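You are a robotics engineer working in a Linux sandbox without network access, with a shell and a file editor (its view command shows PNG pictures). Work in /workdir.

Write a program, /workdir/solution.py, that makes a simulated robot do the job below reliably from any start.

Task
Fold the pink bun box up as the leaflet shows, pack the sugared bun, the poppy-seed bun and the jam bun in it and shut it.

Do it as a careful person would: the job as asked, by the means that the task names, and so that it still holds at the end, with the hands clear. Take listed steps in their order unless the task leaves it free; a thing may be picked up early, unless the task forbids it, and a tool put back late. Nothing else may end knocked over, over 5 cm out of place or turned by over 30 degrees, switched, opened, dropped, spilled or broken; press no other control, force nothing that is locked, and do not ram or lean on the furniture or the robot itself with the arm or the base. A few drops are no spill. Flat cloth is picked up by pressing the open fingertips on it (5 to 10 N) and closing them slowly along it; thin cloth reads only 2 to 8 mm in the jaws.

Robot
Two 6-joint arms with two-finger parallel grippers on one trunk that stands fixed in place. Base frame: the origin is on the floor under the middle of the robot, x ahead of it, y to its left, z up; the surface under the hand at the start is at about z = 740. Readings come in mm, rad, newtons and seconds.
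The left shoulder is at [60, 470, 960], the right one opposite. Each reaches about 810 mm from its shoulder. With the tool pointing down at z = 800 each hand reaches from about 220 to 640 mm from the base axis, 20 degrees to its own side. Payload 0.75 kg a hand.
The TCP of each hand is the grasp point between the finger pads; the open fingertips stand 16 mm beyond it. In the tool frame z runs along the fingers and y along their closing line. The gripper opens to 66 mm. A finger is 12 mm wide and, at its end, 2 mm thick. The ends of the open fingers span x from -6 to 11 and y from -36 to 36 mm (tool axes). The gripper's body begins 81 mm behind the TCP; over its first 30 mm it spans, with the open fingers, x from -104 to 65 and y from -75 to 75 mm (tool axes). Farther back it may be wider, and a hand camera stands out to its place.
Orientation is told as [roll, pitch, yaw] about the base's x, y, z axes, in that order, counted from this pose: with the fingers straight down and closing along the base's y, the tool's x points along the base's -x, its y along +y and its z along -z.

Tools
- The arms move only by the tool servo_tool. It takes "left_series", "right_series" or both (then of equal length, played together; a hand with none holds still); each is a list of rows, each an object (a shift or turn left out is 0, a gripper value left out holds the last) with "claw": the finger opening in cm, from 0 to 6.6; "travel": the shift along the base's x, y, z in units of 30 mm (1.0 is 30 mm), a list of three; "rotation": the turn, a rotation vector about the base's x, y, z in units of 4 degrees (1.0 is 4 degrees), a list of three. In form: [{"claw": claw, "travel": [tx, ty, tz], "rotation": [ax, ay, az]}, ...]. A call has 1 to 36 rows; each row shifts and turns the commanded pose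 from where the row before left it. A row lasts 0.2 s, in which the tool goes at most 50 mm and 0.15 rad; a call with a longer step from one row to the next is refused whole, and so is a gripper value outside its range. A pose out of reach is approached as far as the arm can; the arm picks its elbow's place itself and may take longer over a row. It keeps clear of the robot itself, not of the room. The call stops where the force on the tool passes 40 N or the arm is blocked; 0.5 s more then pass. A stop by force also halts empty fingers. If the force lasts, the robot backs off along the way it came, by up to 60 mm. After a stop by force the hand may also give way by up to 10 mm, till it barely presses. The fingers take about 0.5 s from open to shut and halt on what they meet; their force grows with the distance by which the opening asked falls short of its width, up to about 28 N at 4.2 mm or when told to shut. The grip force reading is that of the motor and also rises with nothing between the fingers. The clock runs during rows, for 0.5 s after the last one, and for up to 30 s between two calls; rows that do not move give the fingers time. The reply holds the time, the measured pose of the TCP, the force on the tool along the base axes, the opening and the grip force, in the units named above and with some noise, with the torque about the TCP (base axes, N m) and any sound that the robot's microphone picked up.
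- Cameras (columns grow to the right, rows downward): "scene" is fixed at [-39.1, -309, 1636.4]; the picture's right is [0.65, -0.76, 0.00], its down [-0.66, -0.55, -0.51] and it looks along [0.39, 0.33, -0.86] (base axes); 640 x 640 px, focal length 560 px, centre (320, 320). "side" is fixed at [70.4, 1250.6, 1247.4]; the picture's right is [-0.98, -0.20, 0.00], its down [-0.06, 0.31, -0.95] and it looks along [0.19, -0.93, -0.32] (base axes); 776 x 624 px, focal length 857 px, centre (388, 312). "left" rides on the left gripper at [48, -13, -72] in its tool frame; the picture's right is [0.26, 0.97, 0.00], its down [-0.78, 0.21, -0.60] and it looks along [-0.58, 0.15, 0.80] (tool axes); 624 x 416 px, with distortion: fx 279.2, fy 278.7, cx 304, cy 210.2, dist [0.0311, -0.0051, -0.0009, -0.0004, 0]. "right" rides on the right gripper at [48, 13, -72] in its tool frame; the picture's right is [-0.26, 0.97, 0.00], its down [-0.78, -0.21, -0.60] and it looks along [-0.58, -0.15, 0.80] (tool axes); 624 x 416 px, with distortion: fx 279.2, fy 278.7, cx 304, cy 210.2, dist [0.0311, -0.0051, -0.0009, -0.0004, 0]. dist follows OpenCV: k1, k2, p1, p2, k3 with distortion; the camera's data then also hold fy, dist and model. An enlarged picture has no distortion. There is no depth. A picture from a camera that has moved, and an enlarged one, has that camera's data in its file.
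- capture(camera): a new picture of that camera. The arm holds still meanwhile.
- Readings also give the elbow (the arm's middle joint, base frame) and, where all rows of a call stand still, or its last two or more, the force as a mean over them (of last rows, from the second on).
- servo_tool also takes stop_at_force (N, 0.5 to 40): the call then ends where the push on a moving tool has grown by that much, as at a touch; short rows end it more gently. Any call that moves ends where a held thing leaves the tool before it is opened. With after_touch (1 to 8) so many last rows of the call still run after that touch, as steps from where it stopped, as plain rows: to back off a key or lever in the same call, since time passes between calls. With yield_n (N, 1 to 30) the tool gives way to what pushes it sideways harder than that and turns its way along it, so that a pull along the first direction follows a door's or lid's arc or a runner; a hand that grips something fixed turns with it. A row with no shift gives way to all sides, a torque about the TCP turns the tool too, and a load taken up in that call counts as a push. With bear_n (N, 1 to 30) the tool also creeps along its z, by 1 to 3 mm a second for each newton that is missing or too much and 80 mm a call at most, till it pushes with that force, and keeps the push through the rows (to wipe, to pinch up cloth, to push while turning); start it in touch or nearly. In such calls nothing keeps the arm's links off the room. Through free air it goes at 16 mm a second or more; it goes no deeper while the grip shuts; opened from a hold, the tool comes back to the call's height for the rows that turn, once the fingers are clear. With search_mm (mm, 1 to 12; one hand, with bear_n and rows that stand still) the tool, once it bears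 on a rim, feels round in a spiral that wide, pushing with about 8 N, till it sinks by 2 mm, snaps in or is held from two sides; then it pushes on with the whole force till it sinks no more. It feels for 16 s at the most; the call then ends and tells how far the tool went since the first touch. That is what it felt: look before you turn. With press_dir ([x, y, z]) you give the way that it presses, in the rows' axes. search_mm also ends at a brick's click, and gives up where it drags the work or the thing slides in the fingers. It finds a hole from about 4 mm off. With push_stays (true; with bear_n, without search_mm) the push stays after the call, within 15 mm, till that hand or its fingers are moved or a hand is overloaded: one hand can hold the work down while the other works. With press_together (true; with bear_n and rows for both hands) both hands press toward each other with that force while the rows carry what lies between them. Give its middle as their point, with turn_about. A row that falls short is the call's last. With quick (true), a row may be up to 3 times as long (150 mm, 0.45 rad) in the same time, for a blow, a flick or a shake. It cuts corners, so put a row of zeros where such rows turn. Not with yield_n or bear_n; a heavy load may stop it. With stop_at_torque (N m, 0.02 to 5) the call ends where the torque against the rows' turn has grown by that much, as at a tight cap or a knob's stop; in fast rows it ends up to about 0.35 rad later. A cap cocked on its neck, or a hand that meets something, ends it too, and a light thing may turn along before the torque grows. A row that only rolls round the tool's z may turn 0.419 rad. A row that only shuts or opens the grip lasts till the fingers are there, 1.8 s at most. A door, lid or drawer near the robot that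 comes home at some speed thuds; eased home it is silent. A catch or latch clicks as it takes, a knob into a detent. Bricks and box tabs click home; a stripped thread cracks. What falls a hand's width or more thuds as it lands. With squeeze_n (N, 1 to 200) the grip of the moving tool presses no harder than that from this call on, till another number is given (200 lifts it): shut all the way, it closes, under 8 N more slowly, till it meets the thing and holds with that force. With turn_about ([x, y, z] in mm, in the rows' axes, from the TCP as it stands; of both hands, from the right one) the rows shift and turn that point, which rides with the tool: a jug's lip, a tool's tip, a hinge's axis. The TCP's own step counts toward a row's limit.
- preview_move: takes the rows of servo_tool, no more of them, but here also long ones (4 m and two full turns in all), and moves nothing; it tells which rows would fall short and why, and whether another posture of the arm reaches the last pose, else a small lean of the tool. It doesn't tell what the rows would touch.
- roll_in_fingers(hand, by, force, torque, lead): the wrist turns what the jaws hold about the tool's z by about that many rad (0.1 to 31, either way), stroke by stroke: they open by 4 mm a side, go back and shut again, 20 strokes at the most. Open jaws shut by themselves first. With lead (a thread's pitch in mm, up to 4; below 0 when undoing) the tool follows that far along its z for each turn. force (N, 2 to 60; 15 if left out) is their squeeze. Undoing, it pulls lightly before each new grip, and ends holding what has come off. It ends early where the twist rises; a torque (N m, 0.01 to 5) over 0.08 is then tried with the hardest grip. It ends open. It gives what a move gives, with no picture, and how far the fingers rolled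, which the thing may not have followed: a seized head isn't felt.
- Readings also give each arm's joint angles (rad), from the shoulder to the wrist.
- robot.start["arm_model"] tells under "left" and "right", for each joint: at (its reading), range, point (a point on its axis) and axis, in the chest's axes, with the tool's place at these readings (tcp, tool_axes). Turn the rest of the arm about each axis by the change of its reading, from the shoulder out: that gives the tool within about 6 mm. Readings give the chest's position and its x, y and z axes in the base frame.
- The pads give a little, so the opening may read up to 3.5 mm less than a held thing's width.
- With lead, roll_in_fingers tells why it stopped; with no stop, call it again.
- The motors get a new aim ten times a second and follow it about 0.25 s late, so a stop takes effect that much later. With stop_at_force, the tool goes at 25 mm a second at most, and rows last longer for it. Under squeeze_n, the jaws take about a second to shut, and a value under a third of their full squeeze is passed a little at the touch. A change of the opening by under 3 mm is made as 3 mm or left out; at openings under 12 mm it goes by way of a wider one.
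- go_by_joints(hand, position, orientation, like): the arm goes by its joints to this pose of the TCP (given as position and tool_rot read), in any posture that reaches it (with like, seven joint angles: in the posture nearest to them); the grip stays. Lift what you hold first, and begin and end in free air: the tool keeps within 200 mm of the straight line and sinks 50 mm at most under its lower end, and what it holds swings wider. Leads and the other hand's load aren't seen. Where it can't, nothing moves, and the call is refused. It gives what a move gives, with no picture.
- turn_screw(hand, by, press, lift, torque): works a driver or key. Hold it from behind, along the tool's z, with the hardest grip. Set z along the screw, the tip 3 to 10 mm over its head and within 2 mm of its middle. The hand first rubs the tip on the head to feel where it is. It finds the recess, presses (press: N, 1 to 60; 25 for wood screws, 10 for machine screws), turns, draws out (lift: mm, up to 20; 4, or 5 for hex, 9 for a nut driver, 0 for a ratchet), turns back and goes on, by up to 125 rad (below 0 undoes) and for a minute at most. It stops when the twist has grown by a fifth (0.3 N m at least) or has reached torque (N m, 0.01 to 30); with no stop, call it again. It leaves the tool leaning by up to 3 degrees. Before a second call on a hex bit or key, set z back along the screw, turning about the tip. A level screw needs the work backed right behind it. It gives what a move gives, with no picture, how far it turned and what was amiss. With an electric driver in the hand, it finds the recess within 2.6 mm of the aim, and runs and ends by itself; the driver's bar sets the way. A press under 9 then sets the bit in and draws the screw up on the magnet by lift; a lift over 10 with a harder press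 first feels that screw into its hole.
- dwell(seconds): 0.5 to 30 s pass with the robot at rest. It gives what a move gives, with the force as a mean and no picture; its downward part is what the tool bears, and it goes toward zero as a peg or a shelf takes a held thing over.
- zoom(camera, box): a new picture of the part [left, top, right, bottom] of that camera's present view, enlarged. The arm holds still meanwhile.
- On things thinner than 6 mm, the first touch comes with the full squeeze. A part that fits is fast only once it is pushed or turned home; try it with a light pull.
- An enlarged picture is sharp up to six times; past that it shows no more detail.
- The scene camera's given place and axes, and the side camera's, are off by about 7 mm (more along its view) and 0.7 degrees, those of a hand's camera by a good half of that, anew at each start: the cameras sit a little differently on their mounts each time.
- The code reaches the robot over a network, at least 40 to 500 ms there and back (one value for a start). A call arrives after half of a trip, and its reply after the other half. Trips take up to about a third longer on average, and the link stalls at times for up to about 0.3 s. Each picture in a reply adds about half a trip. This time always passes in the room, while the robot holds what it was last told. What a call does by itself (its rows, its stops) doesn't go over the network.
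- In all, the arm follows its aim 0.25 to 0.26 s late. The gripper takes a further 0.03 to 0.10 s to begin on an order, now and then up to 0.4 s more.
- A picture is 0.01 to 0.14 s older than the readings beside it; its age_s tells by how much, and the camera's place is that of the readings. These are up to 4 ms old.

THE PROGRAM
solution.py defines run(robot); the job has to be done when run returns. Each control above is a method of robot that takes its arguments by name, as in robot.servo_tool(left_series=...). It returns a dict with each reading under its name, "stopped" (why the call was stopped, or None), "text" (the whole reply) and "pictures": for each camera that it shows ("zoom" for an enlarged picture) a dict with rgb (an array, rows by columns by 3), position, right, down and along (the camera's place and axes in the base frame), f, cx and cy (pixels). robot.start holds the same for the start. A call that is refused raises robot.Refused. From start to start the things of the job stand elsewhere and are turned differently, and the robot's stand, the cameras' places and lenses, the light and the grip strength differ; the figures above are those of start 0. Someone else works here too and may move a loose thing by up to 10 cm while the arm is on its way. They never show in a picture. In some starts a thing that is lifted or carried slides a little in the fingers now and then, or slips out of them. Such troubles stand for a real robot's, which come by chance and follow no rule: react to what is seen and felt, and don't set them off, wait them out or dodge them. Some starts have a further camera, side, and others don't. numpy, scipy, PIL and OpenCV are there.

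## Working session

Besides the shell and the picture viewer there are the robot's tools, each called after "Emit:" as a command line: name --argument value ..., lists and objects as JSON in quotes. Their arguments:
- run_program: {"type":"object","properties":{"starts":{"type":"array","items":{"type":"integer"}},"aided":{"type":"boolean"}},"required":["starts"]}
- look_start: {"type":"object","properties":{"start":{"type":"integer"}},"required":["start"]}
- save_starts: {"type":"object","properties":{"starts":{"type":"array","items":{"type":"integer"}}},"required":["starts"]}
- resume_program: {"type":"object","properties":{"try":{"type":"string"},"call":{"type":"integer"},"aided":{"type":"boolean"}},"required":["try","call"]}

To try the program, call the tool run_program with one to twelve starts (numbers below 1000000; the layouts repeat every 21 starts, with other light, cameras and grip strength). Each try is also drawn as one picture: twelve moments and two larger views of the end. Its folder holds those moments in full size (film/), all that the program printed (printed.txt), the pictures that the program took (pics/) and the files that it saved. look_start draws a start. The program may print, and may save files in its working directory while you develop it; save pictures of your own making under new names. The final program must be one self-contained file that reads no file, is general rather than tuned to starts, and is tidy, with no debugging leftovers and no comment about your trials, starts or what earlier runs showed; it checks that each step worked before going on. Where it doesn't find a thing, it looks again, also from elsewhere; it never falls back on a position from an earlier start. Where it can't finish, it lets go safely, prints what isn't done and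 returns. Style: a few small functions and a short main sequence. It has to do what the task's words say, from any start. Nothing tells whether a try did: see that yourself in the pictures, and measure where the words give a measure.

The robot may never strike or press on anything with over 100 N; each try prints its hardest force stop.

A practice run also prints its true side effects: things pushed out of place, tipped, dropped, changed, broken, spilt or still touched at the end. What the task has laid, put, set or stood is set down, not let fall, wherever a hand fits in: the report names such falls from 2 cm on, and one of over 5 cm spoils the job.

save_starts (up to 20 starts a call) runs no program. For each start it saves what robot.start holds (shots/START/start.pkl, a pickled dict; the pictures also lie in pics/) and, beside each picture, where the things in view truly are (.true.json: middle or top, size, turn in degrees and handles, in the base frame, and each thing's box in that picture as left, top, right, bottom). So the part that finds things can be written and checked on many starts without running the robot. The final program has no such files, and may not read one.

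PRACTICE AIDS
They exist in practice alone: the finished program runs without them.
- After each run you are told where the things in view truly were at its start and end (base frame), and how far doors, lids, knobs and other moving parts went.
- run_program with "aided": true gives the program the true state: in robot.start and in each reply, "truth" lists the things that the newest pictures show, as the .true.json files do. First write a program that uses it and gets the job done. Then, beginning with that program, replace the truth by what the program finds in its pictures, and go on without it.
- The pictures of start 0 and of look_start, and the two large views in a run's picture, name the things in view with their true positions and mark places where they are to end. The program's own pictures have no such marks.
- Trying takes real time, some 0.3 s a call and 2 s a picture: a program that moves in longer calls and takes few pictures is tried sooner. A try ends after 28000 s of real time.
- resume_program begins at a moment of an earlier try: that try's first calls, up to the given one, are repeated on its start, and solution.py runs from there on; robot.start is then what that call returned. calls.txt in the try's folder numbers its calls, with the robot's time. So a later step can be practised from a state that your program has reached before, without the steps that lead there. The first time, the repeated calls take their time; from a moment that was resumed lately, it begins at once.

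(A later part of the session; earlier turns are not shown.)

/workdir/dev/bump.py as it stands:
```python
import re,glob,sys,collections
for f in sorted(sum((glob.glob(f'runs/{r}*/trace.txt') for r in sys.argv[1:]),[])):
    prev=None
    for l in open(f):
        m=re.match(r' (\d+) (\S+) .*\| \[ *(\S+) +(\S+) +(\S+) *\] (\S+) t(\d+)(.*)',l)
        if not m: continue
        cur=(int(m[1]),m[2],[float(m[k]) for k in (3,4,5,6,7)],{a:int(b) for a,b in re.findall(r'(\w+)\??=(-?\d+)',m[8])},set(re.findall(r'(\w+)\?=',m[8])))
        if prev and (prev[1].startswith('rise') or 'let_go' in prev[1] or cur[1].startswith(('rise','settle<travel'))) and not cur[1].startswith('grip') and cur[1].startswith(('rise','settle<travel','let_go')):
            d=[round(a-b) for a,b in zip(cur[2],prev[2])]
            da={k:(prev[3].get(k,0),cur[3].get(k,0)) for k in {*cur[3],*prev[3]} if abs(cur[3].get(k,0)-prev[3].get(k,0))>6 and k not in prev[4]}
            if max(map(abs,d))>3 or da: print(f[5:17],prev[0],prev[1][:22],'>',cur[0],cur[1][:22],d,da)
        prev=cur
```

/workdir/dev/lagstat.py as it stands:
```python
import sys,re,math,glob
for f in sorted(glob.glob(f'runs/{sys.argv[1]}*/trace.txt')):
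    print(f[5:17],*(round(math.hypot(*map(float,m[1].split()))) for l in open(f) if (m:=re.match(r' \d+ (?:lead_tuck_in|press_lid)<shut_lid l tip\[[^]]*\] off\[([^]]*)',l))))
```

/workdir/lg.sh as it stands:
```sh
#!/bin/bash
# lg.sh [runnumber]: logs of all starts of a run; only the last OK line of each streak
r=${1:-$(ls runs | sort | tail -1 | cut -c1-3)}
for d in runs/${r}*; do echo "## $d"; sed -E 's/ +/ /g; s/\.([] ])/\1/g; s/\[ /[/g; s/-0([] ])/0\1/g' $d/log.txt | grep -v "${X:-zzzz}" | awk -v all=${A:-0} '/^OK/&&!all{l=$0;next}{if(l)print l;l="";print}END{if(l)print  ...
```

Emit:
run_program --starts '[193,194,195,196,197,198,199,200,202,204,206,207]' --aided true

```text
start 193: the program ran to its end; ended at 1907 s after 939 calls; force stops 0; side effects: none; picture: runs/103_start193/film.png
truly, at the start (base frame, mm): pink bun box middle [337.0, 69.0, 741.0], turned -129.0 degrees; sugared bun middle [573.0, -305.0, 762.0], turned -120.0 degrees; pink bun box inside top [340.0, 67.0, 742.0], turned -129.0 degrees; poppy-seed bun middle [499.0, -263.0, 762.0], turned -50.0 degrees; jam bun middle [426.0, -220.0, 762.0], turned 20.0 degrees; pink bun box right outer wall middle [251.0, -38.0, 741.0], turned to -0.0 degrees (shut 90.0, open 0.0); pink bun box front wall middle [271.0, 122.0, 741.0], turned to -0.0 degrees (shut 90.0, open 0.0); pink bun box right front ear middle [193.0, 22.0, 741.0], turned to -0.0 degrees (shut 90.0, open 0.0); pink bun box right wall top middle [230.0, -64.0, 741.0], turned to 0.0 degrees (shut 90.0, open 0.0); pink bun box back wall middle [403.0, 17.0, 741.0], turned to -0.0 degrees (shut 90.0, open 0.0); pink bun box right back ear middle [322.0, -81.0, 741.0], turned to -0.0 degrees (shut 90.0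, open 0.0); pink bun box right inner wall middle [210.0, -89.0, 741.0], turned to 0.0 degrees (shut 90.0, open 0.0); bun platter middle [499.0, -263.0, 745.0], turned 60.0 degrees; pink bun box lid middle [468.0, -35.0, 741.0], turned to 0.0 degrees (shut 90.0, open 0.0); pink bun box right lid wing middle [393.0, -130.0, 741.0], turned to -0.0 degrees (shut 90.0, open 0.0); pink bun box left outer wall middle [422.0, 177.0, 741.0], turned to -0.0 degrees (shut 90.0, open 0.0)
truly, at the end (base frame, mm): pink bun box middle [360.0, 45.0, 741.0], turned -91.0 degrees; sugared bun middle [382.0, 102.0, 754.0], turned -129.0 degrees; pink bun box inside top [364.0, 45.0, 742.0], turned -91.0 degrees; poppy-seed bun middle [378.0, -13.0, 754.0], turned -58.0 degrees; jam bun middle [361.0, 46.0, 754.0], turned 14.0 degrees; checked towel middle [319.0, 521.0, 760.0], its own corners [[289.0, 591.0, 741.0], [413.0, 541.0, 741.0], [440.0, 450.0, 741.0], [216.0, 502.0, 742.0]], 23% lying open
truly, parts that move: pink bun box right outer wall turns from 90 (shut) to 0 (open) degrees: -0 at the start, -0.2 to 90.5 on the way, 89.6 at the end; pink bun box front wall turns from 90 (shut) to 0 (open) degrees: -0 at the start, -0 to 149 on the way, 89.2 at the end; pink bun box right front ear turns from 90 (shut) to 0 (open) degrees: -0 at the start, -26.5 to 168 on the way, 89.5 at the end; pink bun box right wall top turns from 90 (shut) to 0 (open) degrees: 0 at the start, -0.2 to 91.7 on the way, 89.6 at the end; pink bun box back wall turns from 90 (shut) to 0 (open) degrees: -0 at the start, -0.2 to 91.2 on the way, 91.2 at the end; pink bun box right back ear turns from 90 (shut) to 0 (open) degrees: -0 at the start, -0 to 161.3 on the way, 89.5 at the end; pink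 bun box right inner wall turns from 90 (shut) to 0 (open) degrees: 0 at the start, -0.5 to 156 on the way, 89.8 at the end; pink bun box lid turns from 90 (shut) to 0 (open) degrees: 0 at the start, -4.7 to 91 on the way, 91 at the end

start 194: the program ran to its end; ended at 1948 s after 915 calls; force stops 0; side effects: none; picture: runs/103_start194/film.png
truly, at the start (base frame, mm): pink bun box middle [301.0, 163.0, 741.0], turned -117.0 degrees; sugared bun middle [413.0, -176.0, 762.0], turned 8.0 degrees; pink bun box inside top [305.0, 161.0, 742.0], turned -117.0 degrees; poppy-seed bun middle [426.0, -260.0, 762.0], turned 78.0 degrees; jam bun middle [438.0, -344.0, 762.0], turned 148.0 degrees; pink bun box back wall middle [377.0, 125.0, 741.0], turned to -0.0 degrees (shut 90.0, open 0.0); bun platter middle [426.0, -260.0, 745.0], turned -172.0 degrees; pink bun box right back ear middle [318.0, 12.0, 741.0], turned to 0.0 degrees (shut 90.0, open 0.0); pink bun box lid middle [451.0, 87.0, 741.0], turned to -0.0 degrees (shut 90.0, open 0.0); pink bun box right outer wall middle [239.0, 41.0, 741.0], turned to -0.0 degrees (shut 90.0, open 0.0); pink bun box right lid wing middle [397.0, -21.0, 741.0], turned to 0.0 degrees (shut 90.0, open 0.0); pink bun box front wall middle [226.0, 201.0, 741.0], turned to 0.0 degrees (shut 90.0, open 0.0); pink bun box right wall top middle [224.0, 11.0, 741.0], turned to 0.0 degrees (shut 90.0, open 0.0); pink bun box left back ear middle [433.0, 239.0, 741.0], turned to 0.0 degrees (shut 90.0, open 0.0); bun box leaflet middle [653.0, -151.0, 883.0], turned -104.0 degrees; pink bun box left outer wall middle [363.0, 285.0, 741.0], turned to -0.0 degrees (shut 90.0, open 0.0)
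truly, at the end (base frame, mm): pink bun box middle [353.0, 49.0, 741.0], turned -96.0 degrees; sugared bun middle [381.0, 108.0, 754.0], turned -16.0 degrees; pink bun box inside top [357.0, 48.0, 742.0], turned -96.0 degrees; poppy-seed bun middle [365.0, -11.0, 754.0], turned 84.0 degrees; jam bun middle [357.0, 52.0, 754.0], turned 138.0 degrees; checked towel middle [319.0, 572.0, 760.0], its own corners [[289.0, 641.0, 741.0], [413.0, 591.0, 741.0], [435.0, 497.0, 741.0], [216.0, 552.0, 742.0]], 22% lying open
truly, parts that move: pink bun box back wall turns from 90 (shut) to 0 (open) degrees: -0 at the start, -0.2 to 91.2 on the way, 91 at the end; pink bun box right back ear turns from 90 (shut) to 0 (open) degrees: 0 at the start, 0 to 166.3 on the way, 89.5 at the end; pink bun box lid turns from 90 (shut) to 0 (open) degrees: -0 at the start, -5.6 to 91.3 on the way, 91.3 at the end; pink bun box right outer wall turns from 90 (shut) to 0 (open) degrees: -0 at the start, -0.2 to 90.4 on the way, 89.6 at the end; pink bun box right lid wing turns from 90 (shut) to 0 (open) degrees: 0 at the start, 0 to 172 on the way, 103.2 at the end; pink bun box front wall turns from 90 (shut) to 0 (open) degrees: 0 at the start, 0 to 147.5 on the way, 89.4 at the end; pink bun box right wall top turns from 90 (shut) to 0 (open) degrees: 0 at the start, -0.4 to 94.1 on the way, 92.4 at the end; pink bun box left back ear turns from 90 (shut) to 0 (open) degrees: 0 at the start, 0 to 166.7 on the way, 89.5 at the end

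start 195: the program ran to its end; ended at 1820 s after 841 calls; force stops 0; side effects: none; picture: runs/103_start195/film.png
truly, at the start (base frame, mm): pink bun box middle [376.0, 36.0, 741.0], turned -103.0 degrees; sugared bun middle [561.0, -217.0, 762.0], turned -29.0 degrees; pink bun box inside top [380.0, 35.0, 742.0], turned -103.0 degrees; poppy-seed bun middle [520.0, -292.0, 762.0], turned 41.0 degrees; jam bun middle [479.0, -367.0, 762.0], turned 111.0 degrees; bun platter middle [520.0, -292.0, 745.0], turned 151.0 degrees; pink bun box right inner wall middle [331.0, -162.0, 741.0], turned to 0.0 degrees (shut 90.0, open 0.0); pink bun box right lid wing middle [514.0, -119.0, 741.0], turned to 0.0 degrees (shut 90.0, open 0.0); pink bun box front wall middle [294.0, 55.0, 741.0], turned to 0.0 degrees (shut 90.0, open 0.0); pink bun box right back ear middle [429.0, -106.0, 741.0], turned to 0.0 degrees (shut 90.0, open 0.0); pink bun box right wall top middle [338.0, -130.0, 741.0], turned to 0.0 degrees (shut 90.0, open 0.0); kefir jar lid middle [470.0, -582.0, 747.0], turned 90.0 degrees; pink bun box right front ear middle [267.0, -69.0, 741.0], turned to -0.0 degrees (shut 90.0, open 0.0); kefir jar lid middle [552.0, -582.0, 747.0], turned 90.0 degrees; pink bun box right outer wall middle [346.0, -97.0, 741.0], turned to -0.0 degrees (shut 90.0, open 0.0); pink bun box left front ear middle [323.0, 178.0, 741.0], turned to -0.0 degrees (shut 90.0, open 0.0)
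truly, at the end (base frame, mm): pink bun box middle [368.0, 52.0, 741.0], turned -96.0 degrees; sugared bun middle [394.0, 111.0, 754.0], turned -55.0 degrees; pink bun box inside top [372.0, 52.0, 742.0], turned -96.0 degrees; poppy-seed bun middle [380.0, -8.0, 754.0], turned 75.0 degrees; jam bun middle [371.0, 53.0, 754.0], turned 100.0 degrees
truly, parts that move: pink bun box right inner wall turns from 90 (shut) to 0 (open) degrees: 0 at the start, -0.2 to 155.8 on the way, 85.8 at the end; pink bun box right lid wing turns from 90 (shut) to 0 (open) degrees: 0 at the start, 0 to 172 on the way, 103.2 at the end; pink bun box front wall turns from 90 (shut) to 0 (open) degrees: 0 at the start, 0 to 150.2 on the way, 89.2 at the end; pink bun box right back ear turns from 90 (shut) to 0 (open) degrees: 0 at the start, 0 to 172 on the way, 89.5 at the end; pink bun box right wall top turns from 90 (shut) to 0 (open) degrees: 0 at the start, -0.3 to 94.8 on the way, 93.5 at the end; pink bun box right front ear turns from 90 (shut) to 0 (open) degrees: -0 at the start, -27.7 to 168.7 on the way, 89.5 at the end; pink bun box right outer wall turns from 90 (shut) to 0 (open) degrees: -0 at the start, -0.2 to 90.4 on the way, 89.6 at the end; pink bun box left front ear turns from 90 (shut) to 0 (open) degrees: -0 at the start, -27.7 to 168.8 on the way, 89.5 at the end

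start 196: the program ran to its end; ended at 2040 s after 996 calls; force stops 0; side effects: none; picture: runs/103_start196/film.png
truly, at the start (base frame, mm): pink bun box middle [310.0, 30.0, 741.0], turned -107.0 degrees; sugared bun middle [401.0, -179.0, 763.0], turned 73.0 degrees; pink bun box inside top [314.0, 29.0, 742.0], turned -107.0 degrees; poppy-seed bun middle [482.0, -203.0, 763.0], turned 143.0 degrees; jam bun middle [563.0, -228.0, 763.0], turned -147.0 degrees; pink bun box left outer wall middle [351.0, 161.0, 741.0], turned to -0.0 degrees (shut 90.0, open 0.0); pink bun box left back ear middle [427.0, 126.0, 741.0], turned to -0.0 degrees (shut 90.0, open 0.0); pink bun box left wall top middle [360.0, 192.0, 741.0], turned to -0.0 degrees (shut 90.0, open 0.0); pink bun box left front ear middle [268.0, 176.0, 741.0], turned to 0.0 degrees (shut 90.0, open 0.0); pink bun box back wall middle [391.0, 5.0, 741.0], turned to 0.0 degrees (shut 90.0, open 0.0); pink bun box front wall middle [229.0, 55.0, 741.0], turned to 0.0 degrees (shut 90.0, open 0.0); pink bun box left inner wall middle [370.0, 224.0, 741.0], turned to -0.0 degrees (shut 90.0, open 0.0); pink bun box left lid wing middle [507.0, 95.0, 741.0], turned to -0.0 degrees (shut 90.0, open 0.0); pink bun box lid middle [470.0, -20.0, 741.0], turned to -0.1 degrees (shut 90.0, open 0.0); pink bun box right outer wall middle [269.0, -101.0, 741.0], turned to 0.0 degrees (shut 90.0, open 0.0); pink bun box right back ear middle [351.0, -116.0, 741.0], turned to -0.0 degrees (shut 90.0, open 0.0)
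truly, at the end (base frame, mm): pink bun box middle [350.0, 71.0, 741.0], turned -97.0 degrees; sugared bun middle [383.0, 130.0, 754.0], turned 63.0 degrees; pink bun box inside top [354.0, 70.0, 742.0], turned -97.0 degrees; poppy-seed bun middle [362.0, 11.0, 754.0], turned 131.0 degrees; jam bun middle [351.0, 74.0, 754.0], turned -161.0 degrees; checked towel middle [319.0, 572.0, 760.0], its own corners [[288.0, 641.0, 741.0], [412.0, 592.0, 741.0], [434.0, 497.0, 741.0], [216.0, 552.0, 742.0]], 22% lying open
truly, parts that move: pink bun box left outer wall turns from 90 (shut) to 0 (open) degrees: -0 at the start, -1.3 to 90.5 on the way, 89.6 at the end; pink bun box left back ear turns from 90 (shut) to 0 (open) degrees: -0 at the start, -0 to 169.9 on the way, 89.5 at the end; pink bun box left wall top turns from 90 (shut) to 0 (open) degrees: -0 at the start, -0 to 87.3 on the way, 85.8 at the end; pink bun box left front ear turns from 90 (shut) to 0 (open) degrees: 0 at the start, -28.1 to 172 on the way, 89.5 at the end; pink bun box back wall turns from 90 (shut) to 0 (open) degrees: 0 at the start, -0.1 to 91.2 on the way, 91.2 at the end; pink bun box front wall turns from 90 (shut) to 0 (open) degrees: 0 at the start, 0 to 150.6 on the way, 89.2 at the end; pink bun box left inner wall turns from 90 (shut) to 0 (open) degrees: -0 at the start, -0.1 to 155.7 on the way, 93.3 at the end; pink bun box left lid wing turns from 90 (shut) to 0 (open) degrees: -0 at the start, -0 to 166.7 on the way, 97.4 at the end

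start 197: the program ran to its end; ended at 1637 s after 862 calls; force stops 0; side effects: none; picture: runs/103_start197/film.png
truly, at the start (base frame, mm): pink bun box middle [264.0, 301.0, 741.0], turned -71.0 degrees; sugared bun middle [503.0, -137.0, 762.0], turned -79.0 degrees; pink bun box inside top [268.0, 302.0, 742.0], turned -71.0 degrees; poppy-seed bun middle [419.0, -153.0, 762.0], turned -9.0 degrees; jam bun middle [336.0, -170.0, 762.0], turned 61.0 degrees; bun platter middle [419.0, -153.0, 745.0], turned 101.0 degrees; pink bun box right inner wall middle [332.0, 109.0, 741.0], turned to 0.0 degrees (shut 90.0, open 0.0); pink bun box right wall top middle [321.0, 140.0, 741.0], turned to 0.0 degrees (shut 90.0, open 0.0); pink bun box right back ear middle [385.0, 209.0, 741.0], turned to 0.0 degrees (shut 90.0, open 0.0); pink bun box back wall middle [344.0, 329.0, 741.0], turned to -0.0 degrees (shut 90.0, open 0.0); pink bun box right outer wall middle [310.0, 172.0, 741.0], turned to -0.0 degrees (shut 90.0, open 0.0); pink bun box right front ear middle [228.0, 154.0, 741.0], turned to -0.0 degrees (shut 90.0, open 0.0); pink bun box right lid wing middle [464.0, 243.0, 741.0], turned to 0.0 degrees (shut 90.0, open 0.0); pink bun box lid middle [423.0, 356.0, 741.0], turned to -0.0 degrees (shut 90.0, open 0.0); pink bun box front wall middle [185.0, 273.0, 741.0], turned to 0.0 degrees (shut 90.0, open 0.0); pink bun box left back ear middle [300.0, 448.0, 741.0], turned to 0.0 degrees (shut 90.0, open 0.0)
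truly, at the end (base frame, mm): pink bun box middle [344.0, 63.0, 741.0], turned -95.0 degrees; sugared bun middle [368.0, 122.0, 754.0], turned -88.0 degrees; pink bun box inside top [348.0, 63.0, 742.0], turned -95.0 degrees; poppy-seed bun middle [356.0, 4.0, 754.0], turned -50.0 degrees; jam bun middle [348.0, 67.0, 754.0], turned 50.0 degrees; checked towel middle [319.0, 672.0, 760.0], its own corners [[288.0, 741.0, 741.0], [412.0, 692.0, 741.0], [434.0, 597.0, 741.0], [216.0, 652.0, 742.0]], 22% lying open
truly, parts that move: pink bun box right inner wall turns from 90 (shut) to 0 (open) degrees: 0 at the start, -0.8 to 155.9 on the way, 85.9 at the end; pink bun box right wall top turns from 90 (shut) to 0 (open) degrees: 0 at the start, -0.2 to 94.8 on the way, 93.5 at the end; pink bun box right back ear turns from 90 (shut) to 0 (open) degrees: 0 at the start, 0 to 169.8 on the way, 89.5 at the end; pink bun box back wall turns from 90 (shut) to 0 (open) degrees: -0 at the start, -0.1 to 91.2 on the way, 91.1 at the end; pink bun box right outer wall turns from 90 (shut) to 0 (open) degrees: -0 at the start, -0.2 to 90.4 on the way, 89.6 at the end; pink bun box right front ear turns from 90 (shut) to 0 (open) degrees: -0 at the start, -23.2 to 168.7 on the way, 89.5 at the end; pink bun box right lid wing turns from 90 (shut) to 0 (open) degrees: 0 at the start, 0 to 172 on the way, 103.2 at the end; pink bun box lid turns from 90 (shut) to 0 (open) degrees: -0 at the start, -5.3 to 91.1 on the way, 91.1 at the end

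start 198: the program ran to its end; ended at 1865 s after 888 calls; force stops 0; side effects: none; picture: runs/103_start198/film.png
truly, at the start (base frame, mm): pink bun box middle [327.0, 122.0, 741.0], turned -122.0 degrees; sugared bun middle [576.0, -245.0, 762.0], turned -92.0 degrees; pink bun box inside top [330.0, 119.0, 742.0], turned -122.0 degrees; poppy-seed bun middle [491.0, -243.0, 762.0], turned -22.0 degrees; jam bun middle [406.0, -240.0, 762.0], turned 48.0 degrees; pink bun box back wall middle [399.0, 77.0, 741.0], turned to -0.0 degrees (shut 90.0, open 0.0); pink bun box front wall middle [256.0, 166.0, 741.0], turned to 0.0 degrees (shut 90.0, open 0.0); pink bun box right outer wall middle [254.0, 5.0, 741.0], turned to -0.0 degrees (shut 90.0, open 0.0); pink bun box left outer wall middle [400.0, 238.0, 741.0], turned to -0.0 degrees (shut 90.0, open 0.0); pink bun box right back ear middle [330.0, -30.0, 741.0], turned to 0.0 degrees (shut 90.0, open 0.0); pink bun box left back ear middle [465.0, 185.0, 741.0], turned to 0.0 degrees (shut 90.0, open 0.0); pink bun box right front ear middle [190.0, 58.0, 741.0], turned to -0.0 degrees (shut 90.0, open 0.0); pink bun box lid middle [469.0, 32.0, 741.0], turned to -0.0 degrees (shut 90.0, open 0.0); pink bun box left front ear middle [324.0, 273.0, 741.0], turned to -0.0 degrees (shut 90.0, open 0.0); bun platter middle [491.0, -243.0, 745.0], turned 88.0 degrees; pink bun box right wall top middle [237.0, -23.0, 741.0], turned to 0.0 degrees (shut 90.0, open 0.0)
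truly, at the end (base frame, mm): pink bun box middle [355.0, 48.0, 741.0], turned -100.0 degrees; sugared bun middle [384.0, 102.0, 754.0], turned -107.0 degrees; pink bun box inside top [359.0, 47.0, 742.0], turned -100.0 degrees; poppy-seed bun middle [364.0, -13.0, 754.0], turned -34.0 degrees; jam bun middle [355.0, 49.0, 754.0], turned 34.0 degrees; checked towel middle [319.0, 522.0, 760.0], its own corners [[288.0, 591.0, 741.0], [412.0, 542.0, 741.0], [438.0, 447.0, 741.0], [216.0, 502.0, 742.0]], 23% lying open
truly, parts that move: pink bun box back wall turns from 90 (shut) to 0 (open) degrees: -0 at the start, -0.1 to 91.2 on the way, 91.2 at the end; pink bun box front wall turns from 90 (shut) to 0 (open) degrees: 0 at the start, 0 to 149.8 on the way, 89.2 at the end; pink bun box right outer wall turns from 90 (shut) to 0 (open) degrees: -0 at the start, -0.1 to 90.4 on the way, 89.6 at the end; pink bun box left outer wall turns from 90 (shut) to 0 (open) degrees: -0 at the start, -0.6 to 90.4 on the way, 89.6 at the end; pink bun box right back ear turns from 90 (shut) to 0 (open) degrees: 0 at the start, 0 to 164.9 on the way, 89.5 at the end; pink bun box left back ear turns from 90 (shut) to 0 (open) degrees: 0 at the start, 0 to 168.1 on the way, 89.6 at the end; pink bun box right front ear turns from 90 (shut) to 0 (open) degrees: -0 at the start, -27.7 to 171.2 on the way, 89.5 at the end; pink bun box lid turns from 90 (shut) to 0 (open) degrees: -0 at the start, -4.4 to 91 on the way, 91 at the end

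start 199: the program ran to its end; ended at 2006 s after 978 calls; force stops 1, the hardest at 40 N; side effects: none; picture: runs/103_start199/film.png
truly, at the start (base frame, mm): pink bun box middle [320.0, 189.0, 741.0], turned -112.0 degrees; sugared bun middle [425.0, -266.0, 762.0], turned -126.0 degrees; pink bun box inside top [324.0, 188.0, 742.0], turned -112.0 degrees; poppy-seed bun middle [357.0, -216.0, 762.0], turned -56.0 degrees; jam bun middle [289.0, -165.0, 762.0], turned 14.0 degrees; bun platter middle [357.0, -216.0, 745.0], turned 54.0 degrees; pink bun box right back ear middle [349.0, 41.0, 741.0], turned to 0.0 degrees (shut 90.0, open 0.0); pink bun box back wall middle [399.0, 158.0, 741.0], turned to -0.0 degrees (shut 90.0, open 0.0); pink bun box right outer wall middle [269.0, 62.0, 741.0], turned to -0.0 degrees (shut 90.0, open 0.0); pink bun box right wall top middle [256.0, 31.0, 741.0], turned to 0.0 degrees (shut 90.0, open 0.0); pink bun box right front ear middle [196.0, 103.0, 741.0], turned to -0.0 degrees (shut 90.0, open 0.0); pink bun box front wall middle [242.0, 221.0, 741.0], turned to 0.0 degrees (shut 90.0, open 0.0); pink bun box right lid wing middle [432.0, 14.0, 741.0], turned to 0.0 degrees (shut 90.0, open 0.0); pink bun box right inner wall middle [244.0, 1.0, 741.0], turned to 0.0 degrees (shut 90.0, open 0.0); pink bun box lid middle [476.0, 126.0, 741.0], turned to -0.0 degrees (shut 90.0, open 0.0); pink bun box left back ear middle [444.0, 276.0, 741.0], turned to 0.0 degrees (shut 90.0, open 0.0)
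truly, at the end (base frame, mm): pink bun box middle [354.0, 196.0, 741.0], turned -88.0 degrees; sugared bun middle [425.0, -266.0, 762.0], turned -126.0 degrees; pink bun box inside top [358.0, 196.0, 742.0], turned -88.0 degrees; poppy-seed bun middle [357.0, -216.0, 762.0], turned -56.0 degrees; jam bun middle [289.0, -165.0, 762.0], turned 14.0 degrees; checked towel middle [319.0, 622.0, 760.0], its own corners [[288.0, 691.0, 741.0], [412.0, 642.0, 741.0], [434.0, 547.0, 741.0], [216.0, 602.0, 742.0]], 22% lying open
truly, parts that move: pink bun box right back ear turns from 90 (shut) to 0 (open) degrees: 0 at the start, 0 to 167.3 on the way, 89.5 at the end; pink bun box back wall turns from 90 (shut) to 0 (open) degrees: -0 at the start, -0.2 to 90.9 on the way, 88.9 at the end; pink bun box right outer wall turns from 90 (shut) to 0 (open) degrees: -0 at the start, -0.2 to 90.5 on the way, 89.6 at the end; pink bun box right wall top turns from 90 (shut) to 0 (open) degrees: 0 at the start, -0.2 to 97.3 on the way, 96.5 at the end; pink bun box right front ear turns from 90 (shut) to 0 (open) degrees: -0 at the start, -22.5 to 170.2 on the way, 89.5 at the end; pink bun box front wall turns from 90 (shut) to 0 (open) degrees: 0 at the start, 0 to 147.5 on the way, 89.4 at the end; pink bun box right lid wing turns from 90 (shut) to 0 (open) degrees: 0 at the start, 0 to 0.3 on the way, 0.1 at the end; pink bun box right inner wall turns from 90 (shut) to 0 (open) degrees: 0 at the start, -0.4 to 155.9 on the way, 83.9 at the end

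start 200: the program ran to its end; ended at 1960 s after 871 calls; force stops 0; side effects: none; picture: runs/103_start200/film.png
truly, at the start (base frame, mm): pink bun box middle [328.0, 246.0, 741.0], turned -99.0 degrees; sugared bun middle [493.0, -21.0, 762.0], turned 63.0 degrees; pink bun box inside top [332.0, 246.0, 742.0], turned -99.0 degrees; poppy-seed bun middle [569.0, -60.0, 762.0], turned 133.0 degrees; jam bun middle [645.0, -99.0, 762.0], turned -157.0 degrees; pink bun box left back ear middle [429.0, 359.0, 741.0], turned to 0.0 degrees (shut 90.0, open 0.0); pink bun box left lid wing middle [513.0, 340.0, 741.0], turned to 0.0 degrees (shut 90.0, open 0.0); pink bun box back wall middle [412.0, 234.0, 741.0], turned to -0.0 degrees (shut 90.0, open 0.0); pink bun box left outer wall middle [348.0, 382.0, 741.0], turned to -0.0 degrees (shut 90.0, open 0.0); pink bun box left wall top middle [353.0, 415.0, 741.0], turned to 0.0 degrees (shut 90.0, open 0.0); pink bun box lid middle [494.0, 221.0, 741.0], turned to -0.0 degrees (shut 90.0, open 0.0); pink bun box left inner wall middle [358.0, 447.0, 741.0], turned to 0.0 degrees (shut 90.0, open 0.0); kefir jar lid middle [420.0, -588.0, 747.0], turned 90.0 degrees; kefir maker middle [450.0, -760.0, 767.0], turned -90.0 degrees; pink bun box tuck flap middle [573.0, 209.0, 741.0], turned to -0.0 degrees (shut 90.0, open 0.0); pink bun box left front ear middle [265.0, 384.0, 741.0], turned to -0.0 degrees (shut 90.0, open 0.0)
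truly, at the end (base frame, mm): pink bun box middle [343.0, 63.0, 741.0], turned -96.0 degrees; sugared bun middle [370.0, 123.0, 754.0], turned 53.0 degrees; pink bun box inside top [347.0, 63.0, 742.0], turned -96.0 degrees; poppy-seed bun middle [356.0, 4.0, 754.0], turned 105.0 degrees; jam bun middle [341.0, 65.0, 754.0], turned 173.0 degrees
truly, parts that move: pink bun box left back ear turns from 90 (shut) to 0 (open) degrees: 0 at the start, 0 to 166.6 on the way, 89.5 at the end; pink bun box left lid wing turns from 90 (shut) to 0 (open) degrees: 0 at the start, 0 to 166.4 on the way, 97.4 at the end; pink bun box back wall turns from 90 (shut) to 0 (open) degrees: -0 at the start, -0.1 to 91.2 on the way, 91 at the end; pink bun box left outer wall turns from 90 (shut) to 0 (open) degrees: -0 at the start, -0.3 to 90.6 on the way, 89.6 at the end; pink bun box left wall top turns from 90 (shut) to 0 (open) degrees: 0 at the start, -0.4 to 87.6 on the way, 85.3 at the end; pink bun box lid turns from 90 (shut) to 0 (open) degrees: -0 at the start, -5.6 to 91.5 on the way, 91.3 at the end; pink bun box left inner wall turns from 90 (shut) to 0 (open) degrees: 0 at the start, 0 to 155.7 on the way, 93.7 at the end; pink bun box tuck flap turns from 90 (shut) to 0 (open) degrees: -0 at the start, -0 to 113.8 on the way, 88.3 at the end

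start 202: the program ran to its end; ended at 1830 s after 886 calls; force stops 0; side effects: none; picture: runs/103_start202/film.png
truly, at the start (base frame, mm): pink bun box middle [340.0, 68.0, 741.0], turned -75.0 degrees; sugared bun middle [526.0, -277.0, 762.0], turned -173.0 degrees; pink bun box inside top [344.0, 69.0, 742.0], turned -75.0 degrees; poppy-seed bun middle [515.0, -193.0, 762.0], turned -103.0 degrees; jam bun middle [504.0, -109.0, 762.0], turned -33.0 degrees; pink bun box back wall middle [422.0, 90.0, 741.0], turned to -0.0 degrees (shut 90.0, open 0.0); pink bun box left outer wall middle [304.0, 200.0, 741.0], turned to -0.0 degrees (shut 90.0, open 0.0); pink bun box front wall middle [259.0, 46.0, 741.0], turned to 0.0 degrees (shut 90.0, open 0.0); pink bun box left back ear middle [387.0, 212.0, 741.0], turned to 0.0 degrees (shut 90.0, open 0.0); pink bun box left front ear middle [227.0, 169.0, 741.0], turned to -0.0 degrees (shut 90.0, open 0.0); pink bun box left wall top middle [296.0, 233.0, 741.0], turned to 0.0 degrees (shut 90.0, open 0.0); pink bun box left inner wall middle [287.0, 264.0, 741.0], turned to 0.0 degrees (shut 90.0, open 0.0); pink bun box lid middle [502.0, 112.0, 741.0], turned to -0.0 degrees (shut 90.0, open 0.0); pink bun box left lid wing middle [472.0, 229.0, 741.0], turned to 0.0 degrees (shut 90.0, open 0.0); pink bun box right outer wall middle [376.0, -64.0, 741.0], turned to -0.0 degrees (shut 90.0, open 0.0); pink bun box right back ear middle [453.0, -33.0, 741.0], turned to 0.0 degrees (shut 90.0, open 0.0)
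truly, at the end (base frame, mm): pink bun box middle [354.0, 53.0, 741.0], turned -94.0 degrees; sugared bun middle [381.0, 111.0, 754.0], turned -125.0 degrees; pink bun box inside top [358.0, 53.0, 742.0], turned -94.0 degrees; poppy-seed bun middle [368.0, -8.0, 754.0], turned -129.0 degrees; jam bun middle [354.0, 54.0, 754.0], turned -40.0 degrees
truly, parts that move: pink bun box back wall turns from 90 (shut) to 0 (open) degrees: -0 at the start, -0.1 to 91.2 on the way, 91.2 at the end; pink bun box left outer wall turns from 90 (shut) to 0 (open) degrees: -0 at the start, -0.8 to 90.5 on the way, 89.6 at the end; pink bun box front wall turns from 90 (shut) to 0 (open) degrees: 0 at the start, 0 to 146.8 on the way, 89.2 at the end; pink bun box left back ear turns from 90 (shut) to 0 (open) degrees: 0 at the start, 0 to 168.2 on the way, 89.5 at the end; pink bun box left front ear turns from 90 (shut) to 0 (open) degrees: -0 at the start, -20.4 to 172 on the way, 89.5 at the end; pink bun box left wall top turns from 90 (shut) to 0 (open) degrees: 0 at the start, -0.2 to 89.1 on the way, 87 at the end; pink bun box left inner wall turns from 90 (shut) to 0 (open) degrees: 0 at the start, 0 to 155.7 on the way, 92.3 at the end; pink bun box lid turns from 90 (shut) to 0 (open) degrees: -0 at the start, -5.4 to 91.1 on the way, 91 at the end

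start 204: the program ran to its end; ended at 1733 s after 927 calls; force stops 0; side effects: none; picture: runs/103_start204/film.png
truly, at the start (base frame, mm): pink bun box middle [352.0, 149.0, 741.0], turned -66.0 degrees; sugared bun middle [440.0, -177.0, 762.0], turned -62.0 degrees; pink bun box inside top [356.0, 150.0, 742.0], turned -66.0 degrees; poppy-seed bun middle [365.0, -217.0, 762.0], turned 8.0 degrees; jam bun middle [289.0, -256.0, 762.0], turned 78.0 degrees; pink bun box front wall middle [275.0, 115.0, 741.0], turned to 0.0 degrees (shut 90.0, open 0.0); pink bun box right front ear middle [327.0, -1.0, 741.0], turned to -0.0 degrees (shut 90.0, open 0.0); pink bun box right outer wall middle [407.0, 23.0, 741.0], turned to -0.0 degrees (shut 90.0, open 0.0); bun platter middle [365.0, -217.0, 745.0], turned 118.0 degrees; pink bun box right wall top middle [420.0, -7.0, 741.0], turned to 0.0 degrees (shut 90.0, open 0.0); pink bun box back wall middle [430.0, 183.0, 741.0], turned to -0.0 degrees (shut 90.0, open 0.0); pink bun box right back ear middle [479.0, 66.0, 741.0], turned to 0.0 degrees (shut 90.0, open 0.0); pink bun box right inner wall middle [434.0, -37.0, 741.0], turned to 0.0 degrees (shut 90.0, open 0.0); pink bun box left front ear middle [226.0, 232.0, 741.0], turned to -0.0 degrees (shut 90.0, open 0.0); pink bun box left outer wall middle [298.0, 274.0, 741.0], turned to -0.0 degrees (shut 90.0, open 0.0); pink bun box lid middle [506.0, 216.0, 741.0], turned to -0.0 degrees (shut 90.0, open 0.0)
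truly, at the end (base frame, mm): pink bun box middle [366.0, 41.0, 741.0], turned -99.0 degrees; sugared bun middle [391.0, 101.0, 754.0], turned -88.0 degrees; pink bun box inside top [370.0, 40.0, 742.0], turned -99.0 degrees; poppy-seed bun middle [375.0, -17.0, 754.0], turned -10.0 degrees; jam bun middle [368.0, 44.0, 754.0], turned 118.0 degrees
truly, parts that move: pink bun box front wall turns from 90 (shut) to 0 (open) degrees: 0 at the start, 0 to 150.6 on the way, 89.2 at the end; pink bun box right front ear turns from 90 (shut) to 0 (open) degrees: -0 at the start, -28.1 to 170.6 on the way, 89.5 at the end; pink bun box right outer wall turns from 90 (shut) to 0 (open) degrees: -0 at the start, -0.1 to 90.4 on the way, 89.6 at the end; pink bun box right wall top turns from 90 (shut) to 0 (open) degrees: 0 at the start, -1.6 to 89.4 on the way, 87.4 at the end; pink bun box back wall turns from 90 (shut) to 0 (open) degrees: -0 at the start, -0.1 to 91.2 on the way, 91.2 at the end; pink bun box right back ear turns from 90 (shut) to 0 (open) degrees: 0 at the start, 0 to 170.9 on the way, 89.5 at the end; pink bun box right inner wall turns from 90 (shut) to 0 (open) degrees: 0 at the start, -0.5 to 155.8 on the way, 91.9 at the end; pink bun box left front ear turns from 90 (shut) to 0 (open) degrees: -0 at the start, -28.1 to 172 on the way, 89.5 at the end

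start 206: the program ran to its end; ended at 1894 s after 933 calls; force stops 0; side effects: none; picture: runs/103_start206/film.png
truly, at the start (base frame, mm): pink bun box middle [292.0, 184.0, 741.0], turned -72.0 degrees; sugared bun middle [419.0, -98.0, 762.0], turned 16.0 degrees; pink bun box inside top [296.0, 185.0, 742.0], turned -72.0 degrees; poppy-seed bun middle [442.0, -180.0, 762.0], turned 86.0 degrees; jam bun middle [465.0, -262.0, 762.0], turned 156.0 degrees; pink bun box back wall middle [372.0, 210.0, 741.0], turned to -0.0 degrees (shut 90.0, open 0.0); pink bun box lid middle [451.0, 237.0, 741.0], turned to -0.0 degrees (shut 90.0, open 0.0); pink bun box right back ear middle [410.0, 89.0, 741.0], turned to 0.0 degrees (shut 90.0, open 0.0); pink bun box right lid wing middle [490.0, 122.0, 741.0], turned to 0.0 degrees (shut 90.0, open 0.0); pink bun box right outer wall middle [335.0, 54.0, 741.0], turned to -0.0 degrees (shut 90.0, open 0.0); pink bun box left back ear middle [331.0, 330.0, 741.0], turned to 0.0 degrees (shut 90.0, open 0.0); pink bun box right wall top middle [345.0, 22.0, 741.0], turned to 0.0 degrees (shut 90.0, open 0.0); pink bun box front wall middle [212.0, 157.0, 741.0], turned to 0.0 degrees (shut 90.0, open 0.0); pink bun box tuck flap middle [527.0, 262.0, 741.0], turned to -0.0 degrees (shut 90.0, open 0.0); bun platter middle [442.0, -180.0, 745.0], turned -164.0 degrees; pink bun box left lid wing middle [414.0, 352.0, 741.0], turned to 0.0 degrees (shut 90.0, open 0.0)
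truly, at the end (base frame, mm): pink bun box middle [338.0, 70.0, 741.0], turned -93.0 degrees; sugared bun middle [357.0, 126.0, 754.0], turned 24.0 degrees; pink bun box inside top [342.0, 70.0, 742.0], turned -93.0 degrees; poppy-seed bun middle [354.0, 9.0, 754.0], turned 81.0 degrees; jam bun middle [341.0, 68.0, 754.0], turned 149.0 degrees; checked towel middle [319.0, 622.0, 760.0], its own corners [[289.0, 691.0, 741.0], [413.0, 641.0, 741.0], [435.0, 547.0, 741.0], [216.0, 602.0, 742.0]], 22% lying open
truly, parts that move: pink bun box back wall turns from 90 (shut) to 0 (open) degrees: -0 at the start, -0.1 to 91.2 on the way, 91.2 at the end; pink bun box lid turns from 90 (shut) to 0 (open) degrees: -0 at the start, -4.5 to 91 on the way, 91 at the end; pink bun box right back ear turns from 90 (shut) to 0 (open) degrees: 0 at the start, 0 to 172 on the way, 89.6 at the end; pink bun box right lid wing turns from 90 (shut) to 0 (open) degrees: 0 at the start, 0 to 172 on the way, 102.5 at the end; pink bun box right outer wall turns from 90 (shut) to 0 (open) degrees: -0 at the start, -0.2 to 90.4 on the way, 89.6 at the end; pink bun box left back ear turns from 90 (shut) to 0 (open) degrees: 0 at the start, 0 to 164 on the way, 89.5 at the end; pink bun box right wall top turns from 90 (shut) to 0 (open) degrees: 0 at the start, -0.1 to 98.3 on the way, 88.8 at the end; pink bun box front wall turns from 90 (shut) to 0 (open) degrees: 0 at the start, 0 to 150.4 on the way, 89.2 at the end

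start 207: the program ran to its end; ended at 2117 s after 959 calls; force stops 0; side effects: none; picture: runs/103_start207/film.png
truly, at the start (base frame, mm): pink bun box middle [386.0, 114.0, 741.0], turned -123.0 degrees; sugared bun middle [573.0, -300.0, 762.0], turned -127.0 degrees; pink bun box inside top [390.0, 112.0, 742.0], turned -123.0 degrees; poppy-seed bun middle [505.0, -249.0, 762.0], turned -57.0 degrees; jam bun middle [436.0, -199.0, 762.0], turned 13.0 degrees; bun platter middle [505.0, -249.0, 745.0], turned 53.0 degrees; pink bun box right outer wall middle [313.0, -1.0, 741.0], turned to -0.0 degrees (shut 90.0, open 0.0); pink bun box front wall middle [316.0, 160.0, 741.0], turned to 0.0 degrees (shut 90.0, open 0.0); pink bun box right front ear middle [248.0, 52.0, 741.0], turned to -0.0 degrees (shut 90.0, open 0.0); pink bun box right wall top middle [295.0, -29.0, 741.0], turned to 0.0 degrees (shut 90.0, open 0.0); pink bun box right back ear middle [388.0, -37.0, 741.0], turned to 0.0 degrees (shut 90.0, open 0.0); pink bun box back wall middle [458.0, 69.0, 741.0], turned to -0.0 degrees (shut 90.0, open 0.0); pink bun box right inner wall middle [277.0, -57.0, 741.0], turned to 0.0 degrees (shut 90.0, open 0.0); kefir jar lid middle [502.0, -582.0, 747.0], turned 90.0 degrees; bun box leaflet middle [783.0, -258.0, 883.0], turned -89.0 degrees; kefir jar lid middle [420.0, -582.0, 747.0], turned 90.0 degrees
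truly, at the end (base frame, mm): pink bun box middle [358.0, 40.0, 741.0], turned -97.0 degrees; sugared bun middle [387.0, 105.0, 754.0], turned -122.0 degrees; pink bun box inside top [362.0, 39.0, 742.0], turned -97.0 degrees; poppy-seed bun middle [369.0, -16.0, 754.0], turned -67.0 degrees; jam bun middle [361.0, 46.0, 754.0], turned 1.0 degrees
truly, parts that move: pink bun box right outer wall turns from 90 (shut) to 0 (open) degrees: -0 at the start, -0.2 to 90.4 on the way, 89.6 at the end; pink bun box front wall turns from 90 (shut) to 0 (open) degrees: 0 at the start, 0 to 150.2 on the way, 89.3 at the end; pink bun box right front ear turns from 90 (shut) to 0 (open) degrees: -0 at the start, -27.7 to 168.9 on the way, 89.5 at the end; pink bun box right wall top turns from 90 (shut) to 0 (open) degrees: 0 at the start, -0.8 to 97 on the way, 89.6 at the end; pink bun box right back ear turns from 90 (shut) to 0 (open) degrees: 0 at the start, 0 to 167.3 on the way, 89.5 at the end; pink bun box back wall turns from 90 (shut) to 0 (open) degrees: -0 at the start, -0.2 to 91.2 on the way, 91.1 at the end; pink bun box right inner wall turns from 90 (shut) to 0 (open) degrees: 0 at the start, -0.3 to 155.9 on the way, 89.7 at the end; pink bun box left front ear turns from 90 (shut) to 0 (open) degrees: -0 at the start, -27.7 to 172 on the way, 89.5 at the end
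```

```bash
cd /workdir; X='look<\|TEXT.*click\| bun \(sug\|pop\|jam\)\|held thing left' W=150 ./lg.sh 103; python3 dev/bump.py 103 | cut -c1-170; python3 dev/lagstat.py 103
```

```text
## runs/103_start193
OK 0 c=44 t=71 [337 69 741] -39 t0 | err[-2 3 0] [353 176 0] [345 50 0]
 SEARCH<locate 72 1s [365 168 -17] err[-2 1 0] 
 TROUBLE 72 locate<drag<arrange the box was moved | [367 167 741] -17 t0 
 SEARCH<review 97 3s [366 168 -17] err[-1 1 0] 
OK 14 c=939 t=1907 [360 45 741] -1 t0 front?=89 back?=91 lid?=91 tuck?=89 lw?=96 lbe?=90 lfe?=90 lo?=90 lt?=88 li?=91 rw?=103 rbe?=90 rfe?=90 ro?=90 r
## runs/103_start194
OK 14 c=915 t=1948 [353 49 741] -6 t0 front?=89 back?=91 lid?=91 tuck?=88 lw?=95 lbe?=90 lfe?=90 lo?=90 lt?=86 li?=93 rw?=103 rbe?=90 rfe?=90 ro?=90 r
## runs/103_start195
OK 14 c=841 t=1820 [368 52 741] -6 t0 front?=89 back?=91 lid?=91 tuck?=88 lw?=97 lbe?=90 lfe?=90 lo?=90 lt?=93 li?=86 rw?=103 rbe?=90 rfe?=90 ro?=90 r
## runs/103_start196
OK 0 c=44 t=70 [310 30 741] -17 t0 | err[-2 -1 -1] [353 176 0] [338 66 0]
 SEARCH<review 82 1s [320 57 -21] err[-1 -1 0] 
 TROUBLE 82 pull_clear<lift_edges the blank does not come out from under the platter | [321 58 741] -21 t0 
 SEARCH<review 99 3s [320 58 -21] err[-1 0 0] 
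 SEARCH<review 134 1s [329 80 -23] err[-2 0 -1] 
OK 14 c=996 t=2040 [350 71 741] -7 t0 front?=89 back?=91 lid?=91 tuck?=89 lw?=97 lbe?=90 lfe?=90 lo?=90 lt?=86 li?=93 rw?=103 rbe?=90 rfe?=90 ro?=90 r
## runs/103_start197
OK 14 c=862 t=1637 [344 63 741] -5 t0 front?=89 back?=91 lid?=91 tuck?=88 lw?=94 lbe?=90 lfe?=90 lo?=90 lt?=85 li?=94 rw?=103 rbe?=90 rfe?=90 ro?=90 r
## runs/103_start198
OK 14 c=888 t=1864 [355 48 741] -10 t0 front?=89 back?=91 lid?=91 tuck?=89 lw?=98 lbe?=90 lfe?=90 lo?=90 lt?=86 li?=93 rw?=103 rbe?=90 rfe?=90 ro?=90 
## runs/103_start199
OK 6 c=431 t=861 [373 187 741] -3 t0 front?=88 lbe?=96 lfe?=-9 rbe?=93 rfe?=90 ro?=38 rt?=8 ri?=92 | err[1 3 0] 
 TROUBLE 503 lock_wall<close_side the right wall does not click home | [363 184 741] 5 t0 front=88 back=88 lbe?=89 lfe?=-9 rbe=90 rfe=90 ro=90 rt=97 r
 SEARCH<review 530 3s [365 186 5] err[2 2 0] 
 TROUBLE 623 lock_wall<close_side the right wall does not click home | [343 195 741] 5 t0 front=90 back=87 lbe=90 lfe?=-9 rbe=90 rfe=90 ro=90 rt=97 ri
 SEARCH<review 650 3s [346 196 5] err[3 1 0] 
 STOP 731 row 3 (right hand): the force on the tool passed its limit at 40 N (the reading [3 -3 1] [1 2 0]
 TROUBLE 735 lock_wall<close_side the right wall does not click home | [360 191 741] 6 t0 front=91 back=88 lbe=85 lfe?=-9 rbe=90 rfe=90 ro=90 rt=96 ri
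 SEARCH<review 762 4s [362 192 6] err[2 1 0] 
 TROUBLE 856 lock_wall<close_side the right wall does not click home | [348 190 741] 5 t0 front=89 back=89 lbe?=89 lfe?=-9 rbe=90 rfe=90 ro=90 rt=97 r
 SEARCH<review 881 3s [352 192 5] err[4 2 0] 
 TROUBLE 968 lock_wall<close_side the right wall does not click home | [354 196 741] 2 t0 front=89 back=89 lbe=90 lfe?=-9 rbe=90 rfe=90 ro=90 rt=96 ri
FAILED 7 lock the right wall
## runs/103_start200
OK 14 c=871 t=1959 [343 63 741] -6 t0 front?=89 back?=91 lid?=91 tuck?=88 lw?=97 lbe?=90 lfe?=90 lo?=90 lt?=85 li?=94 rw?=103 rbe?=90 rfe?=90 ro?=90 r
## runs/103_start202
OK 14 c=886 t=1829 [354 53 741] -4 t0 front?=89 back?=91 lid?=91 tuck?=89 lw?=96 lbe?=90 lfe?=90 lo?=90 lt?=87 li?=92 rw?=103 rbe?=90 rfe?=90 ro?=90 r
## runs/103_start204
OK 14 c=927 t=1733 [366 41 741] -9 t0 front?=89 back?=91 lid?=91 tuck?=89 lw?=96 lbe?=90 lfe?=90 lo?=90 lt?=90 li?=88 rw?=103 rbe?=90 rfe?=90 ro?=90 r
## runs/103_start206
OK 14 c=933 t=1894 [338 70 741] -3 t0 front?=89 back?=91 lid?=91 tuck?=89 lw?=96 lbe?=90 lfe?=90 lo?=90 lt?=85 li?=94 rw?=102 rbe?=90 rfe?=90 ro?=90 r
## runs/103_start207
OK 14 c=959 t=2117 [358 40 741] -7 t0 front?=89 back?=91 lid?=91 tuck?=88 lw?=93 lbe?=90 lfe?=90 lo?=90 lt?=86 li?=93 rw?=103 rbe?=90 rfe?=90 ro?=90 r
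103_start193 395 rise<station<park > 397 let_go<park [3, 4, 0, 0, 0] {}
103_start199 311 rise<station<park > 313 let_go<park [2, 4, 0, -1, 0] {}
103_start200 580 rise<station<park > 582 let_go<park [0, 4, 0, 1, 0] {}
103_start206 626 rise<station<park > 628 let_go<park [1, 5, 0, 0, 0] {}
103_start193 5 4 6 5 5 4 4 1 2 2 3 5 5 6 2 5 4 4 3 3 3 3 2
103_start194 3 4 4 4 4 2 4 1 2 2 4 4 3 5 2 5 4 3 2 5 3 3 1
103_start195 4 6 6 5 5 5 5 2 2 2 4 5 6 6 1 5 4 3 2 3 2 2 3
103_start196 2 5 4 3 4 3 3 1 1 1 2 4 3 5 2 4 3 2 2 2 1 1 1
103_start197 3 5 4 4 4 5 5 3 2 1 4 4 4 4 1 5 3 2 2 3 2 2 2
103_start198 4 5 6 4 4 5 5 1 1 1 4 5 5 5 1 5 4 2 3 3 1 1 2
103_start199
103_start200 4 5 5 5 4 3 3 2 0 2 3 4 5 5 1 5 4 2 2 3 3 3 2
103_start202 2 2 3 3 3 4 4 2 2 1 1 2 4 4 1 4 2 2 2 2 2 2 2
103_start204 2 4 6 4 3 1 4 2 1 2 1 4 5 6 1 6 4 3 3 3 3 3 1
103_start206 4 3 3 3 3 3 4 1 2 2 2 3 4 2 1 3 2 2 3 3 1 1 1
103_start207 4 5 5 6 5 4 4 2 1 1 3 5 5 6 2 6 4 3 3 3 3 3 1
```

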